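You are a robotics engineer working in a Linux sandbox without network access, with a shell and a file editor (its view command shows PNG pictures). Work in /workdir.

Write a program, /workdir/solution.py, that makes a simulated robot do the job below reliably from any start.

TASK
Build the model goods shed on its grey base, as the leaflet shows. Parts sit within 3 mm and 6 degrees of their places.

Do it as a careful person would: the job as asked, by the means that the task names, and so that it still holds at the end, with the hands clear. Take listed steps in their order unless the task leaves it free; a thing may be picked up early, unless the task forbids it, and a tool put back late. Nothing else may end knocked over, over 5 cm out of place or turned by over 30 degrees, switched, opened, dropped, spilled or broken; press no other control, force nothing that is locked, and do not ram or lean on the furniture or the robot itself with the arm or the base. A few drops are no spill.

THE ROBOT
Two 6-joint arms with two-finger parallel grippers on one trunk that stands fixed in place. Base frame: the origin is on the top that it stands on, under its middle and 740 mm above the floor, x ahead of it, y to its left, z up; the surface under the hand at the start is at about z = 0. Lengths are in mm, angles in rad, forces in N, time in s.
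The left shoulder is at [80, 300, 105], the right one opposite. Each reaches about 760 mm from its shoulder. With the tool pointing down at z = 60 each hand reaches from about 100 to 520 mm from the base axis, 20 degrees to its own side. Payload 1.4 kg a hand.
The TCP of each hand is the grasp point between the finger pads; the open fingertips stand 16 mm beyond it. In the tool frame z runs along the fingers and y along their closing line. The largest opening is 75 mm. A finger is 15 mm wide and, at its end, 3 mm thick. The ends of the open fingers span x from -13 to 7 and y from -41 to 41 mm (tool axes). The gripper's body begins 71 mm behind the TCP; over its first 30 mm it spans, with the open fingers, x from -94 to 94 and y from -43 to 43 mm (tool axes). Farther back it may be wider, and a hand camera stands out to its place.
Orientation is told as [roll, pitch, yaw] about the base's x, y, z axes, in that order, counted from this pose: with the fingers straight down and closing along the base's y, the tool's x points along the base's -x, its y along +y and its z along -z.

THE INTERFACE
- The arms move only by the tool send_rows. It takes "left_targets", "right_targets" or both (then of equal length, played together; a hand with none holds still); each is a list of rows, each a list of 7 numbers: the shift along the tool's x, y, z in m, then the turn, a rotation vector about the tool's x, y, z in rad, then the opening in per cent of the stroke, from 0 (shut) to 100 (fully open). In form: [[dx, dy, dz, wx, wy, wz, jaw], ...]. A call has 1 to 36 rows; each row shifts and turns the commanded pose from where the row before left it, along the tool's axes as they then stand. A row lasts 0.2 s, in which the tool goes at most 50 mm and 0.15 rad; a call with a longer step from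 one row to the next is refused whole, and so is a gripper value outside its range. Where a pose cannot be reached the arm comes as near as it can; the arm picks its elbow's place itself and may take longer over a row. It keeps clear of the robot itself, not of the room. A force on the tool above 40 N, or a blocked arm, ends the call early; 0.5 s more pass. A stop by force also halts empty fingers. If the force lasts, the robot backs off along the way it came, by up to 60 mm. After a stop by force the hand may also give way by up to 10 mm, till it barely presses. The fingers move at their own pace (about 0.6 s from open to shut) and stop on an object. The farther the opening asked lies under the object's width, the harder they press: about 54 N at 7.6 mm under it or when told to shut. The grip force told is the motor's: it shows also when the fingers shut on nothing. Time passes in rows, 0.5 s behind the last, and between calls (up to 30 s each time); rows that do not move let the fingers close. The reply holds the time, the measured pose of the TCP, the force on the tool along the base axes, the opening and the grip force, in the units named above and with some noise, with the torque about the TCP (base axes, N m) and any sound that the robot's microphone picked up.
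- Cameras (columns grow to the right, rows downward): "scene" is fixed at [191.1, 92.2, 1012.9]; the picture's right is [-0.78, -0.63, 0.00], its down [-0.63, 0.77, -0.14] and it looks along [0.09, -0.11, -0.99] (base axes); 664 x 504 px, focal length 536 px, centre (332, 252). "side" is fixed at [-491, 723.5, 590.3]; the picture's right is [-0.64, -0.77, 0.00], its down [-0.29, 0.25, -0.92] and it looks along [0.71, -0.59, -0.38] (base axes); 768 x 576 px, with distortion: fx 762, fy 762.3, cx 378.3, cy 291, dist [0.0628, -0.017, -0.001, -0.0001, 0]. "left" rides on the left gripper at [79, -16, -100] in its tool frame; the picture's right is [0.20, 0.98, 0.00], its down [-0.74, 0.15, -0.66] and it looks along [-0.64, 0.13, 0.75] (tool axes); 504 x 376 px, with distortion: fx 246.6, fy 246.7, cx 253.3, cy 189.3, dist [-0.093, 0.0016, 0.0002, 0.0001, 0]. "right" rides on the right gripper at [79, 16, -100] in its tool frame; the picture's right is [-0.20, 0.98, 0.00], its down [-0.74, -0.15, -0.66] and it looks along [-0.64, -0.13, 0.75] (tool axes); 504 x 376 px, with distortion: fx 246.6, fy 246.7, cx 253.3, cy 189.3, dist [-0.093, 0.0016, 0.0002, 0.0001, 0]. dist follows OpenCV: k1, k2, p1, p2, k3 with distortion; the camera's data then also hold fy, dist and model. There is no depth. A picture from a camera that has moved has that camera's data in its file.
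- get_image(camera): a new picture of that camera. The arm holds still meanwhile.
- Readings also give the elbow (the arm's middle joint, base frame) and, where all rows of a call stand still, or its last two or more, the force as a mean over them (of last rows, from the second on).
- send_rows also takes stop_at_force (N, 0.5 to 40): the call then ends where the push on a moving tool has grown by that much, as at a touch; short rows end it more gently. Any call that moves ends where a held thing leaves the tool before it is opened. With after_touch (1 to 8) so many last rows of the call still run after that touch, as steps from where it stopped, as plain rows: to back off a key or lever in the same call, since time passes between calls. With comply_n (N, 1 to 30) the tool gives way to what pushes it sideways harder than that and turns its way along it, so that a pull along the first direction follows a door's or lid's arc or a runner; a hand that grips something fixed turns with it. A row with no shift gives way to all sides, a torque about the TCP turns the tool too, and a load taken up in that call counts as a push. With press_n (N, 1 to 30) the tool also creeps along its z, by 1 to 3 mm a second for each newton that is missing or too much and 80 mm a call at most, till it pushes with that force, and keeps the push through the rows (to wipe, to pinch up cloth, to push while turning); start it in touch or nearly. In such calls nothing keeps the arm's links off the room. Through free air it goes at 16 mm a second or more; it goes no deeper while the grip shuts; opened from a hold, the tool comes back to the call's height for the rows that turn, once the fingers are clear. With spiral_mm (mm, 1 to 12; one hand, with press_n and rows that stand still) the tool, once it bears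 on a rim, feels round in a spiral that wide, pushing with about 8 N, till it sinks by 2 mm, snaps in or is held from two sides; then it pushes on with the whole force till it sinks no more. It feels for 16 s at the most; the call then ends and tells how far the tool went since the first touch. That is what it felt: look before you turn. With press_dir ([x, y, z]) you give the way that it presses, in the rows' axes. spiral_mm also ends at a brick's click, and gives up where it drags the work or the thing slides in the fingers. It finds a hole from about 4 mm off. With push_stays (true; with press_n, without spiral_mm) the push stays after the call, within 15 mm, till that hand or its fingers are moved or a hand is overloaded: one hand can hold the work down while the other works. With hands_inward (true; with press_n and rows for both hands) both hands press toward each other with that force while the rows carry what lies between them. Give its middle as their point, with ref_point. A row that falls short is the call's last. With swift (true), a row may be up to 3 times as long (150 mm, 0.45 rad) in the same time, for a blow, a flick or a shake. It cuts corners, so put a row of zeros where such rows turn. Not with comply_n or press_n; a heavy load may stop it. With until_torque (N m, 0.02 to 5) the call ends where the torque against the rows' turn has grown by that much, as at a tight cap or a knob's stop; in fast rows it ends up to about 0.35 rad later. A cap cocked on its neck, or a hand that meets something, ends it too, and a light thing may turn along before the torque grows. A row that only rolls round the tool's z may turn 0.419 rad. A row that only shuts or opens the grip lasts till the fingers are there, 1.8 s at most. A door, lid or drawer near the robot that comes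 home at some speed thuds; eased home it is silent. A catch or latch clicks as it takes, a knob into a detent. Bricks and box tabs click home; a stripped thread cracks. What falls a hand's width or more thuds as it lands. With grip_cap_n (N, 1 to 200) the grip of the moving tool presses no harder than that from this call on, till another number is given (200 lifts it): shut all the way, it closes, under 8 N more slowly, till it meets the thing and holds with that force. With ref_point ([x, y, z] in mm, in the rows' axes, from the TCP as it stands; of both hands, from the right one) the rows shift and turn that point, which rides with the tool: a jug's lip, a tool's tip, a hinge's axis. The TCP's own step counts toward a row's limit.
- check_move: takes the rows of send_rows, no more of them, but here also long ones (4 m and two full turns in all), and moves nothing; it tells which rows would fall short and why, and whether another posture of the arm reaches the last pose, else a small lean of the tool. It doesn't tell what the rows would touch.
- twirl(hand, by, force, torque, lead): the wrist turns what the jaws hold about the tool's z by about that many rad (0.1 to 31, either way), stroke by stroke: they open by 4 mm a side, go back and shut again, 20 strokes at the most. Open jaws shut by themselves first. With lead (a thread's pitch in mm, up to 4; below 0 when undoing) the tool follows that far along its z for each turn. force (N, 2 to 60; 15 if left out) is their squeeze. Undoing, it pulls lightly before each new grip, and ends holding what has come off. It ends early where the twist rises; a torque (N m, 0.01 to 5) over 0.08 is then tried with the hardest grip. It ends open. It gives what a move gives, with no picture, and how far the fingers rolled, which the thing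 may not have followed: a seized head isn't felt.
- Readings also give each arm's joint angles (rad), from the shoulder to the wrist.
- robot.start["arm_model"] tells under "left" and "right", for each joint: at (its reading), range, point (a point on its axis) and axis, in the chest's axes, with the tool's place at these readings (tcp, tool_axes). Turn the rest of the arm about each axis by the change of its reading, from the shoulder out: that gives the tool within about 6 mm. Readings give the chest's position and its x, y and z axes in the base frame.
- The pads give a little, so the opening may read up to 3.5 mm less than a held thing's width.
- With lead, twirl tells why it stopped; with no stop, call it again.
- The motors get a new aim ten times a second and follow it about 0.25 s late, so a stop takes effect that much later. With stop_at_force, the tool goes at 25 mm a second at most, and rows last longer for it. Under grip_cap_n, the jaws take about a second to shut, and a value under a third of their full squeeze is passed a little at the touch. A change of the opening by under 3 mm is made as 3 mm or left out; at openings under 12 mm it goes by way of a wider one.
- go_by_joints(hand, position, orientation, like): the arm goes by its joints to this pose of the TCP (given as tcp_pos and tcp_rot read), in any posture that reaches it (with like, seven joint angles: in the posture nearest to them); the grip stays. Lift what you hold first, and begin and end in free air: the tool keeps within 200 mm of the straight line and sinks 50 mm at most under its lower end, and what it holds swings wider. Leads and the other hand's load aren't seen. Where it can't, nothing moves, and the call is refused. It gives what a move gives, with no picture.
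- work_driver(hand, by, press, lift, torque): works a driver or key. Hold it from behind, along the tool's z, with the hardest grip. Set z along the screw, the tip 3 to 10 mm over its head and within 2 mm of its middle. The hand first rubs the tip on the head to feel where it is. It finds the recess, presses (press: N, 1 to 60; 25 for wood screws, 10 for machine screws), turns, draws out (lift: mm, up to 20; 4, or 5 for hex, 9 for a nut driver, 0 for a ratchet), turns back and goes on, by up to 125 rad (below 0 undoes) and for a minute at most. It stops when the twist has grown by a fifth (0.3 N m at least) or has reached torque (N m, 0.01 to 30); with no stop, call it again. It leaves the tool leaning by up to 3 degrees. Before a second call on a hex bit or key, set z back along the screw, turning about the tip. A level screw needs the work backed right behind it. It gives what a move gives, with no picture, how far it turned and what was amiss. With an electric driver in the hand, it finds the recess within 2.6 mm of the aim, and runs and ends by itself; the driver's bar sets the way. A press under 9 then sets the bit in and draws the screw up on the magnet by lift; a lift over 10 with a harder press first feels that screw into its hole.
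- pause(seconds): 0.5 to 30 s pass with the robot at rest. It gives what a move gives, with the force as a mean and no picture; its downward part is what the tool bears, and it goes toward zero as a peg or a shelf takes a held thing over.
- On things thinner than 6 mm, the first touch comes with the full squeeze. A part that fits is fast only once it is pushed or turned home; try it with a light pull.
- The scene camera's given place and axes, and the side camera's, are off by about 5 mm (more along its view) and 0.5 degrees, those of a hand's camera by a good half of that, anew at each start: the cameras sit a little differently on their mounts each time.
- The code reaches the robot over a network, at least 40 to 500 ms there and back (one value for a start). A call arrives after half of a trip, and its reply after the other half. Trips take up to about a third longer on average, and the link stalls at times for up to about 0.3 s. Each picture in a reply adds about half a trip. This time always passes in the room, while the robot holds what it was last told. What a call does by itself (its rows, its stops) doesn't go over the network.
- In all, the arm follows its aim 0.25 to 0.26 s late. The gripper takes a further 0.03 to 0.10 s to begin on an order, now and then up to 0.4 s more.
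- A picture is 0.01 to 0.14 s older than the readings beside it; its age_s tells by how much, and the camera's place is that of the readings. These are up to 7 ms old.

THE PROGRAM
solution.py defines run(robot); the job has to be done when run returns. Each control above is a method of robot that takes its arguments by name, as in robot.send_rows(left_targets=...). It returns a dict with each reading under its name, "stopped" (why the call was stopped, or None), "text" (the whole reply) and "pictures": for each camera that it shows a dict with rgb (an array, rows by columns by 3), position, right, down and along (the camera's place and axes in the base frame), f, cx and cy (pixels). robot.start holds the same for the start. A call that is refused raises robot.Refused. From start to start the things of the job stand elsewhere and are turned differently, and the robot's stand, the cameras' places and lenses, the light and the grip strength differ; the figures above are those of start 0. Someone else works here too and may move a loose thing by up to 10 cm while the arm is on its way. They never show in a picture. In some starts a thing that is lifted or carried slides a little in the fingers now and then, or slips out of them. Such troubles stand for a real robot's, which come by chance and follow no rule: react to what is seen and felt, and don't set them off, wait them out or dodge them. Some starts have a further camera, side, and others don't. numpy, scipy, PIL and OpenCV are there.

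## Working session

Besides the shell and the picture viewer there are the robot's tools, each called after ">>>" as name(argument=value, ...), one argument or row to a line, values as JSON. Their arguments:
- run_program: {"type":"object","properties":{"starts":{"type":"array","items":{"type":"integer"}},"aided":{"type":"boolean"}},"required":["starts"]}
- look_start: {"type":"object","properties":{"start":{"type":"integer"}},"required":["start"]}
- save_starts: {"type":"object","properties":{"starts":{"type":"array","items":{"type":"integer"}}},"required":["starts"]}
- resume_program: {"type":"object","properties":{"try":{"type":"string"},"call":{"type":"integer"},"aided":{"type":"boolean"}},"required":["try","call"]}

Start 0 reads:
clock: 0.0
left_tcp_pos: [397.1, 294.4, 117.8]
left_tcp_rot: [-0.01, 0.0, 0.003]
left_contact_force: [-1.3, 0.0, -0.5]
left_torque: [-0.03, -0.02, -0.01]
left_opening: 75.0
left_grip_force: 0.1
left_joint angles: [0.009, 0.428, 0.0, 1.332, 1.382, 1.56, 0.012]
left_elbow: [188.9, 299.0, 345.0]
right_tcp_pos: [397.5, -294.3, 124.8]
right_tcp_rot: [0.01, 0.012, -0.002]
right_contact_force: [0.3, 0.6, 0.5]
right_torque: [0.0, 0.0, 0.0]
right_opening: 75.0
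right_grip_force: 0.1
right_joint angles: [0.01, 0.442, 0.0, 1.286, 1.426, 1.56, 0.012]
right_elbow: [192.9, -299.1, 343.9]
chest position: [-0.1, 0.1, 105.1]
chest axes: [[1.0, 0.0, 0.0], [0.0, 1.0, 0.0], [0.0, 0.0, 1.0]]
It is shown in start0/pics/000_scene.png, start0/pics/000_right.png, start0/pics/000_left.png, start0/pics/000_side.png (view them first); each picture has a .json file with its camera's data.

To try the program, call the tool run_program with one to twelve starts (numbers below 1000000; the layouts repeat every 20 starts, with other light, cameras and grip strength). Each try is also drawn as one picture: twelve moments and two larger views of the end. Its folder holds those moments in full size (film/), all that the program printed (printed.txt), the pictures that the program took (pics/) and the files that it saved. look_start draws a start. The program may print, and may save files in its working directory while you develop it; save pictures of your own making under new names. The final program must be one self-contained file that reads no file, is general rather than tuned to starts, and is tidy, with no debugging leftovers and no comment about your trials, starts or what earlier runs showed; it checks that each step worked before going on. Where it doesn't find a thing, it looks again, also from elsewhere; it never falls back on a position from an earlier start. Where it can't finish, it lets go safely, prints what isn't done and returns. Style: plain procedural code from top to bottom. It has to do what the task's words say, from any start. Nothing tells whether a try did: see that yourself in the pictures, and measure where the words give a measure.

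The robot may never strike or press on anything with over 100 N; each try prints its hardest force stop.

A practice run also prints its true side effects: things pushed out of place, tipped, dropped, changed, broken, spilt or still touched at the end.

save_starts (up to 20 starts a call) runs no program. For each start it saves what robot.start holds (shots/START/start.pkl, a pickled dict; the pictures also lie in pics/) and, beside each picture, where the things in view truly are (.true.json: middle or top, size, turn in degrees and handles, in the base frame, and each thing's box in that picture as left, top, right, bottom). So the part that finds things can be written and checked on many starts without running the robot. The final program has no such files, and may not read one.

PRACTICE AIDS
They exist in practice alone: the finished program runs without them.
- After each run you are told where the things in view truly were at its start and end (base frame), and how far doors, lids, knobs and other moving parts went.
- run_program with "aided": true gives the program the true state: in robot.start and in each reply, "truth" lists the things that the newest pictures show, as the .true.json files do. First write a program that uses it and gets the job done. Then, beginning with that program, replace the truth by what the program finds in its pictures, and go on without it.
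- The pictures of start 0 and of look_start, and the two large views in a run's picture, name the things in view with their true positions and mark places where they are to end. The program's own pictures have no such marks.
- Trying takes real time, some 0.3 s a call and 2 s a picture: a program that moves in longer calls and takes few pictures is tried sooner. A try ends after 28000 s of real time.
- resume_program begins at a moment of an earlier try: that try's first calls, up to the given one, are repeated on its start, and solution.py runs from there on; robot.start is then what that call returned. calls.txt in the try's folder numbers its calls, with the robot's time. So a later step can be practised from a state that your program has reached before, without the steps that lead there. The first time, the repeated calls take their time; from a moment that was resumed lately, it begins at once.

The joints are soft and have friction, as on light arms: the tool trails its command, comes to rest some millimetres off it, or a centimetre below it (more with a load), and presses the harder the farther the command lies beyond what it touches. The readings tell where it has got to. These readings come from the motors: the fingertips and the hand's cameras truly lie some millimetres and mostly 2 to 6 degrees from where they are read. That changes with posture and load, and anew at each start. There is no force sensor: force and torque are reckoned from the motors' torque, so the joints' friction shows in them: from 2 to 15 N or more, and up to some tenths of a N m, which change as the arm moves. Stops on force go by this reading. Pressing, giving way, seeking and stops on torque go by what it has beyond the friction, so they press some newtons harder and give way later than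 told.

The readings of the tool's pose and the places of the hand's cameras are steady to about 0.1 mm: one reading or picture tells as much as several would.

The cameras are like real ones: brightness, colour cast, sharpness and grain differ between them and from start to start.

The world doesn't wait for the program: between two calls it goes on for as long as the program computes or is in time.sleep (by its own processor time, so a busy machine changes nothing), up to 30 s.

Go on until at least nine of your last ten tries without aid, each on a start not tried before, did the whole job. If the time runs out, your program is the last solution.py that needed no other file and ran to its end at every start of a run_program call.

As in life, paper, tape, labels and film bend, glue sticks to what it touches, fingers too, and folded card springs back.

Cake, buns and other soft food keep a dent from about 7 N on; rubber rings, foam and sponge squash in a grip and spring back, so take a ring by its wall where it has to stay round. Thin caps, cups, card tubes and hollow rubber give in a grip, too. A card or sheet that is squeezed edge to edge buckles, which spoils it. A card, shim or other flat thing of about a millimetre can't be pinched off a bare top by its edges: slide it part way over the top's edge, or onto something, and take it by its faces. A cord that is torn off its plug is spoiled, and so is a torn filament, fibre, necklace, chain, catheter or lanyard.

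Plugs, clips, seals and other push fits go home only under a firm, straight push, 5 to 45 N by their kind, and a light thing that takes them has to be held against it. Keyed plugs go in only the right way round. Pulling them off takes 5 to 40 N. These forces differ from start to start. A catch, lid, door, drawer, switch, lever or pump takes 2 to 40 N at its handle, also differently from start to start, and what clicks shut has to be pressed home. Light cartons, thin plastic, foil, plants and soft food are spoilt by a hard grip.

```bash
cd /workdir; ls -laR . | head -50; cat start0/pics/*.json; nproc; free -g; python3 -c "import numpy, scipy, cv2, PIL; print(numpy.__version__, scipy.__version__, cv2.__version__, PIL.__version__)"
```

```text
.:
total 16
drwxr-xr-x  4 agent agent 4096 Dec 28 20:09 .
drwxr-xr-x 22 root  root  4096 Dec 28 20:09 ..
drwxr-xr-x  2 agent agent 4096 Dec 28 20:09 pics
drwxr-xr-x  3 agent agent 4096 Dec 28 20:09 start0

./pics:
total 8
drwxr-xr-x 2 agent agent 4096 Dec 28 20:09 .
drwxr-xr-x 4 agent agent 4096 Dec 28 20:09 ..

./start0:
total 12
drwxr-xr-x 3 agent agent 4096 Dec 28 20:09 .
drwxr-xr-x 4 agent agent 4096 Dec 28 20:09 ..
drwxr-xr-x 2 agent agent 4096 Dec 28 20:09 pics

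./start0/pics:
total 1724
drwxr-xr-x 2 agent agent   4096 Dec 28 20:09 .
drwxr-xr-x 3 agent agent   4096 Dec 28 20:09 ..
-rw-r--r-- 1 agent agent    272 Jan  1  1970 000_left.json
-rw-r--r-- 1 agent agent 272272 Jan  1  1970 000_left.png
-rw-r--r-- 1 agent agent    273 Jan  1  1970 000_right.json
-rw-r--r-- 1 agent agent 302898 Jan  1  1970 000_right.png
-rw-r--r-- 1 agent agent    195 Jan  1  1970 000_scene.json
-rw-r--r-- 1 agent agent 532602 Jan  1  1970 000_scene.png
-rw-r--r-- 1 agent agent    274 Jan  1  1970 000_side.json
-rw-r--r-- 1 agent agent 624229 Jan  1  1970 000_side.png
{"position": [317.6, 278.9, 217.9], "right": [-0.2054, 0.9786, -0.0108], "down": [0.7386, 0.1623, 0.6543], "along": [0.642, 0.1265, -0.7562], "f": 246.6, "cx": 253.3, "cy": 189.3, "fy": 246.7, "dist": [-0.093, 0.0016, 0.0002, 0.0001, 0], "model": "radial", "age_s": 0.089}{"position": [320.3, -279.6, 226.7], "right": [0.2056, 0.9786, 0.0083], "down": [0.7459, -0.1622, 0.646], "along": [0.6335, -0.1266, -0.7633], "f": 246.6, "cx": 253.3, "cy": 189.3, "fy": 246.7, "dist": [-0.093, 0.0016, 0.0002, 0.0001, 0], "model": "radial", "age_s": 0.067}{"position": [191.1, 92.2, 1012.9], "right": [-0.7755, -0.6313, 0.0], "down": [-0.6252, 0.768, -0.1386], "along": [0.0875, -0.1075, -0.9903], "f": 536.4, "cx": 332.0, "cy": 252.0, "age_s": 0.092}{"position": [-491.0, 723.5, 590.3], "right": [-0.641, -0.7675, 0.0], "down": [-0.2941, 0.2457, -0.9237], "along": [0.7089, -0.5921, -0.3832], "f": 762.0, "cx": 378.3, "cy": 291.0, "fy": 762.3, "dist": [0.0628, -0.017, -0.001, -0.0001, 0], "model": "radial", "age_s": 0.073}2
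               total        used        free      shared  buff/cache   available
Mem:               3           0           3           0           0           3
Swap:              0           0           0
2.3.5 1.16.1 4.12.0 12.3.0
```

View /workdir/start0/pics/000_scene.png

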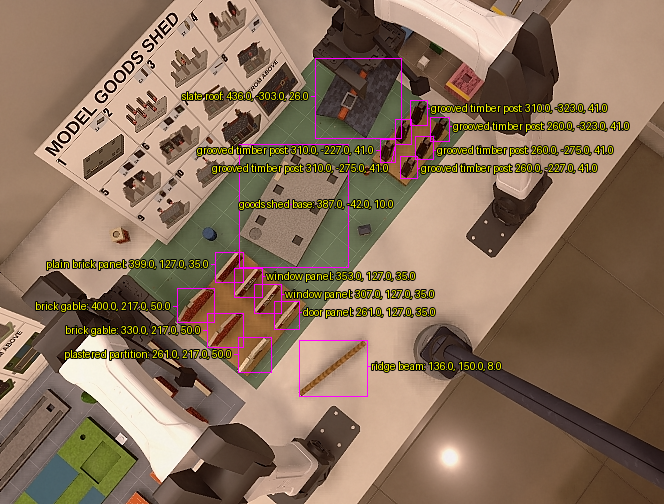

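View /workdir/start0/pics/000_right.png

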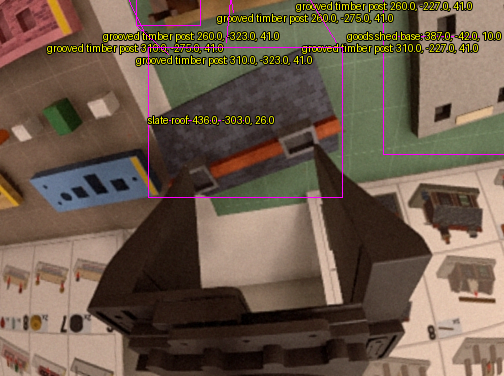

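View /workdir/start0/pics/000_left.png

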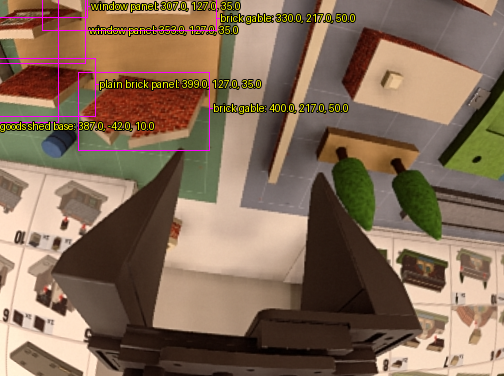

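View /workdir/start0/pics/000_side.png

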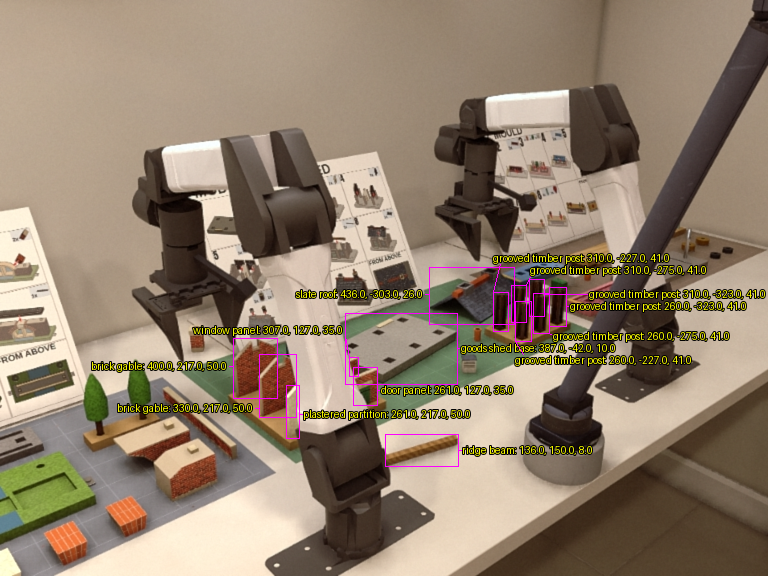

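>>> save_starts(
  starts=[0,1,2,3,4,5,6,7,8,9,10,11,12,13,14,15,16,17,18,19],
)

```text
shots/0: start.pkl, pics/000_scene.true.json, pics/000_right.true.json, pics/000_left.true.json, pics/000_side.true.json
shots/1: start.pkl, pics/000_scene.true.json, pics/000_right.true.json, pics/000_left.true.json, pics/000_side.true.json
shots/2: start.pkl, pics/000_scene.true.json, pics/000_right.true.json, pics/000_left.true.json, pics/000_side.true.json
shots/3: start.pkl, pics/000_scene.true.json, pics/000_right.true.json, pics/000_left.true.json, pics/000_side.true.json
shots/4: start.pkl, pics/000_scene.true.json, pics/000_right.true.json, pics/000_left.true.json, pics/000_side.true.json
shots/5: start.pkl, pics/000_scene.true.json, pics/000_right.true.json, pics/000_left.true.json, pics/000_side.true.json
shots/6: start.pkl, pics/000_scene.true.json, pics/000_right.true.json, pics/000_left.true.json, pics/000_side.true.json
shots/7: start.pkl, pics/000_scene.true.json, pics/000_right.true.json, pics/000_left.true.json, pics/000_side.true.json
shots/8: start.pkl, pics/000_scene.true.json, pics/000_right.true.json, pics/000_left.true.json, pics/000_side.true.json
shots/9: start.pkl, pics/000_scene.true.json, pics/000_right.true.json, pics/000_left.true.json, pics/000_side.true.json
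shots/10: start.pkl, pics/000_scene.true.json, pics/000_right.true.json, pics/000_left.true.json, pics/000_side.true.json
shots/11: start.pkl, pics/000_scene.true.json, pics/000_right.true.json, pics/000_left.true.json, pics/000_side.true.json
shots/12: start.pkl, pics/000_scene.true.json, pics/000_right.true.json, pics/000_left.true.json, pics/000_side.true.json
shots/13: start.pkl, pics/000_scene.true.json, pics/000_right.true.json, pics/000_left.true.json, pics/000_side.true.json
shots/14: start.pkl, pics/000_scene.true.json, pics/000_right.true.json, pics/000_left.true.json, pics/000_side.true.json
shots/15: start.pkl, pics/000_scene.true.json, pics/000_right.true.json, pics/000_left.true.json, pics/000_side.true.json
shots/16: start.pkl, pics/000_scene.true.json, pics/000_right.true.json, pics/000_left.true.json, pics/000_side.true.json
shots/17: start.pkl, pics/000_scene.true.json, pics/000_right.true.json, pics/000_left.true.json, pics/000_side.true.json
shots/18: start.pkl, pics/000_scene.true.json, pics/000_right.true.json, pics/000_left.true.json, pics/000_side.true.json
shots/19: start.pkl, pics/000_scene.true.json, pics/000_right.true.json, pics/000_left.true.json, pics/000_side.true.json
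```

```bash
cd /workdir; ls -R shots/0; cat shots/0/pics/000_scene.true.json; echo; python3 -c "
import pickle
d=pickle.load(open('shots/0/start.pkl','rb'))
for k,v in d.items():
    if k=='pictures':
        for c,p in v.items():
            print(c,{a:(b.shape if hasattr(b,'shape') else b) for a,b in p.items()})
    else: print(k,':',v)
"
```

```text
shots/0:
pics
start.pkl

shots/0/pics:
000_left.json
000_left.png
000_left.true.json
000_right.json
000_right.png
000_right.true.json
000_scene.json
000_scene.png
000_scene.true.json
000_side.json
000_side.png
000_side.true.json
{"time_s": 0.0, "things": [{"name": "goods shed base", "centre": [387.0, -42.0, 10.0], "size": [204.0, 124.0, 20.0], "yaw": 100.0, "tilt": 0, "foot_top_z": [0.0, 20.0], "box": [239, 144, 348, 267]}, {"name": "grooved timber post", "centre": [260.0, -227.0, 41.0], "size": [16.0, 16.0, 75.0], "yaw": -90.0, "tilt": 0, "foot_top_z": [4.0, 79.0], "box": [400, 156, 417, 178]}, {"name": "grooved timber post", "centre": [260.0, -275.0, 41.0], "size": [16.0, 16.0, 75.0], "yaw": -90.0, "tilt": 0, "foot_top_z": [4.0, 79.0], "box": [415, 136, 433, 159]}, {"name": "grooved timber post", "centre": [260.0, -323.0, 41.0], "size": [16.0, 16.0, 75.0], "yaw": -90.0, "tilt": 0, "foot_top_z": [4.0, 79.0], "box": [430, 117, 449, 141]}, {"name": "grooved timber post", "centre": [310.0, -227.0, 41.0], "size": [16.0, 16.0, 75.0], "yaw": -90.0, "tilt": 0, "foot_top_z": [4.0, 79.0], "box": [380, 139, 395, 162]}, {"name": "grooved timber post", "centre": [310.0, -275.0, 41.0], "size": [16.0, 16.0, 75.0], "yaw": -90.0, "tilt": 0, "foot_top_z": [4.0, 79.0], "box": [395, 119, 411, 144]}, {"name": "grooved timber post", "centre": [310.0, -323.0, 41.0], "size": [16.0, 16.0, 75.0], "yaw": -90.0, "tilt": 0, "foot_top_z": [4.0, 79.0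], "box": [410, 100, 427, 125]}, {"name": "door panel", "centre": [261.0, 127.0, 35.0], "size": [59.0, 11.0, 61.0], "yaw": -90.0, "tilt": 0, "foot_top_z": [4.0, 65.0], "box": [274, 301, 299, 329]}, {"name": "window panel", "centre": [307.0, 127.0, 35.0], "size": [59.0, 9.0, 61.0], "yaw": -90.0, "tilt": 0, "foot_top_z": [4.0, 65.0], "box": [254, 284, 281, 313]}, {"name": "window panel", "centre": [353.0, 127.0, 35.0], "size": [59.0, 9.0, 61.0], "yaw": -90.0, "tilt": 0, "foot_top_z": [4.0, 65.0], "box": [234, 268, 262, 297]}, {"name": "plain brick panel", "centre": [399.0, 127.0, 35.0], "size": [59.0, 6.0, 61.0], "yaw": -90.0, "tilt": 0, "foot_top_z": [4.0, 65.0], "box": [215, 252, 243, 282]}, {"name": "plastered partition", "centre": [261.0, 217.0, 50.0], "size": [71.0, 6.0, 92.0], "yaw": -90.0, "tilt": 0, "foot_top_z": [4.0, 96.0], "box": [238, 337, 271, 372]}, {"name": "brick gable", "centre": [330.0, 217.0, 50.0], "size": [71.0, 6.0, 92.0], "yaw": -90.0, "tilt": 0, "foot_top_z": [4.0, 96.0], "box": [207, 313, 243, 347]}, {"name": "brick gable", "centre": [400.0, 217.0, 50.0], "size": [71.0, 6.0, 92.0], "yaw": -90.0, "tilt": 0, "foot_top_z": [4.0, 96.0], "box": [177, 288, 214, 322]}, {"name": "ridge beam", "centre": [136.0, 150.0, 8.0], "size": [152.0, 10.0, 15.0], "yaw": 77.0, "tilt": 0, "foot_top_z": [0.0, 15.0], "box": [299, 340, 367, 396]}, {"name": "slate roof", "centre": [436.0, -303.0, 26.0], "size": [164.0, 112.0, 52.0], "yaw": -77.0, "tilt": 0, "foot_top_z": [0.0, 52.0], "box": [315, 58, 401, 138]}]}
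stopped : None
text : clock: 0.0
left_tcp_pos: [397.1, 294.4, 117.8]
left_tcp_rot: [-0.01, 0.0, 0.003]
left_contact_force: [-1.3, 0.0, -0.5]
left_torque: [-0.03, -0.02, -0.01]
left_opening: 75.0
left_grip_force: 0.1
left_joint angles: [0.009, 0.428, 0.0, 1.332, 1.382, 1.56, 0.012]
left_elbow: [188.9, 299.0, 345.0]
right_tcp_pos: [397.5, -294.3, 124.8]
right_tcp_rot: [0.01, 0.012, -0.002]
right_contact_force: [0.3, 0.6, 0.5]
right_torque: [0.0, 0.0, 0.0]
right_opening: 75.0
right_grip_force: 0.1
right_joint angles: [0.01, 0.442, 0.0, 1.286, 1.426, 1.56, 0.012]
right_elbow: [192.9, -299.1, 343.9]
chest position: [-0.1, 0.1, 105.1]
chest axes: [[1.0, 0.0, 0.0], [0.0, 1.0, 0.0], [0.0, 0.0, 1.0]]
clock : 0.0
left_tcp_pos : [397.1, 294.4, 117.8]
left_tcp_rot : [-0.01, 0.0, 0.003]
left_contact_force : [-1.3, 0.0, -0.5]
left_torque : [-0.03, -0.02, -0.01]
left_opening : 75.0
left_grip_force : 0.1
left_joint angles : [0.009, 0.428, 0.0, 1.332, 1.382, 1.56, 0.012]
left_elbow : [188.9, 299.0, 345.0]
right_tcp_pos : [397.5, -294.3, 124.8]
right_tcp_rot : [0.01, 0.012, -0.002]
right_contact_force : [0.3, 0.6, 0.5]
right_torque : [0.0, 0.0, 0.0]
right_opening : 75.0
right_grip_force : 0.1
right_joint angles : [0.01, 0.442, 0.0, 1.286, 1.426, 1.56, 0.012]
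right_elbow : [192.9, -299.1, 343.9]
chest position : [-0.1, 0.1, 105.1]
chest axes : [[1.0, 0.0, 0.0], [0.0, 1.0, 0.0], [0.0, 0.0, 1.0]]
scene {'position': (3,), 'right': (3,), 'down': (3,), 'along': (3,), 'f': 536.4, 'cx': 332.0, 'cy': 252.0, 'age_s': 0.092, 'rgb': (504, 664, 3)}
right {'position': (3,), 'right': (3,), 'down': (3,), 'along': (3,), 'f': 246.6, 'cx': 253.3, 'cy': 189.3, 'fy': 246.7, 'dist': (5,), 'model': 'radial', 'age_s': 0.067, 'rgb': (376, 504, 3)}
left {'position': (3,), 'right': (3,), 'down': (3,), 'along': (3,), 'f': 246.6, 'cx': 253.3, 'cy': 189.3, 'fy': 246.7, 'dist': (5,), 'model': 'radial', 'age_s': 0.089, 'rgb': (376, 504, 3)}
side {'position': (3,), 'right': (3,), 'down': (3,), 'along': (3,), 'f': 762.0, 'cx': 378.3, 'cy': 291.0, 'fy': 762.3, 'dist': (5,), 'model': 'radial', 'age_s': 0.073, 'rgb': (576, 768, 3)}
arm_model : {'left': {'at': [0.00942, 0.42743, 0.0, 1.33256, 1.3823, 1.55945, 0.01274], 'range': [[-2.58309, 3.01942], [-1.53589, 2.05949], [0.0, 0.0], [0.03491, 3.05433], [-1.53589, 1.53589], [0.03491, 3.10669], [-2.05949, 2.05949]], 'point': [[60.0, 300.0, -40.9], [80.0, 299.8, 0.0], [80.0, 299.8, 0.0], [189.4, 298.7, 240.3], [441.3, 296.4, 253.2], [480.8, 296.0, 179.1], [441.2, 296.0, 143.9]], 'axis': [[0.0, 0.0, -1.0], [0.0095, 1.0, 0.0], [0.0, 0.0, 0.0], [0.0095, 1.0, 0.0], [0.0095, 1.0, 0.0], [1.0, -0.0095, -0.0007], [0.0008, 0.0113, 0.9999]], 'slides': [False, False, False, False, False, False, False], 'tcp': [397.1, 294.4, 12.9], 'tool_axes': [[-1.0, -0.0033, 0.0008], [-0.0033, 0.9999, -0.0113], [-0.0008, -0.0113, -0.9999]]}, 'right': {'at': [0.00995, 0.44227, 0.0, 1.28561, 1.42576, 1.55963, 0.01222], 'range': [[-2.58309, 3.01942], [-1.53589, 2.05949], [0.0, 0.0], [0.03491, 3.05433], [-1.53589, 1.53589], [0.03491, 3.10669], [-2.05949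, 2.05949]], 'point': [[60.0, -300.0, -40.9], [80.0, -299.8, 0.0], [80.0, -299.8, 0.0], [193.0, -298.6, 238.6], [444.3, -296.1, 259.6], [482.9, -295.8, 185.1], [443.0, -295.8, 150.3]], 'axis': [[0.0, 0.0, 1.0], [-0.01, 1.0, 0.0], [0.0, 0.0, 0.0], [-0.01, 1.0, 0.0], [-0.01, 1.0, 0.0], [-0.9999, -0.01, 0.012], [-0.0121, 0.0111, -0.9999]], 'slides': [False, False, False, False, False, False, False], 'tcp': [397.4, -294.2, 19.9], 'tool_axes': [[-0.9999, 0.0022, 0.0121], [0.0023, 0.9999, 0.011], [-0.0121, 0.0111, -0.9999]]}}
```

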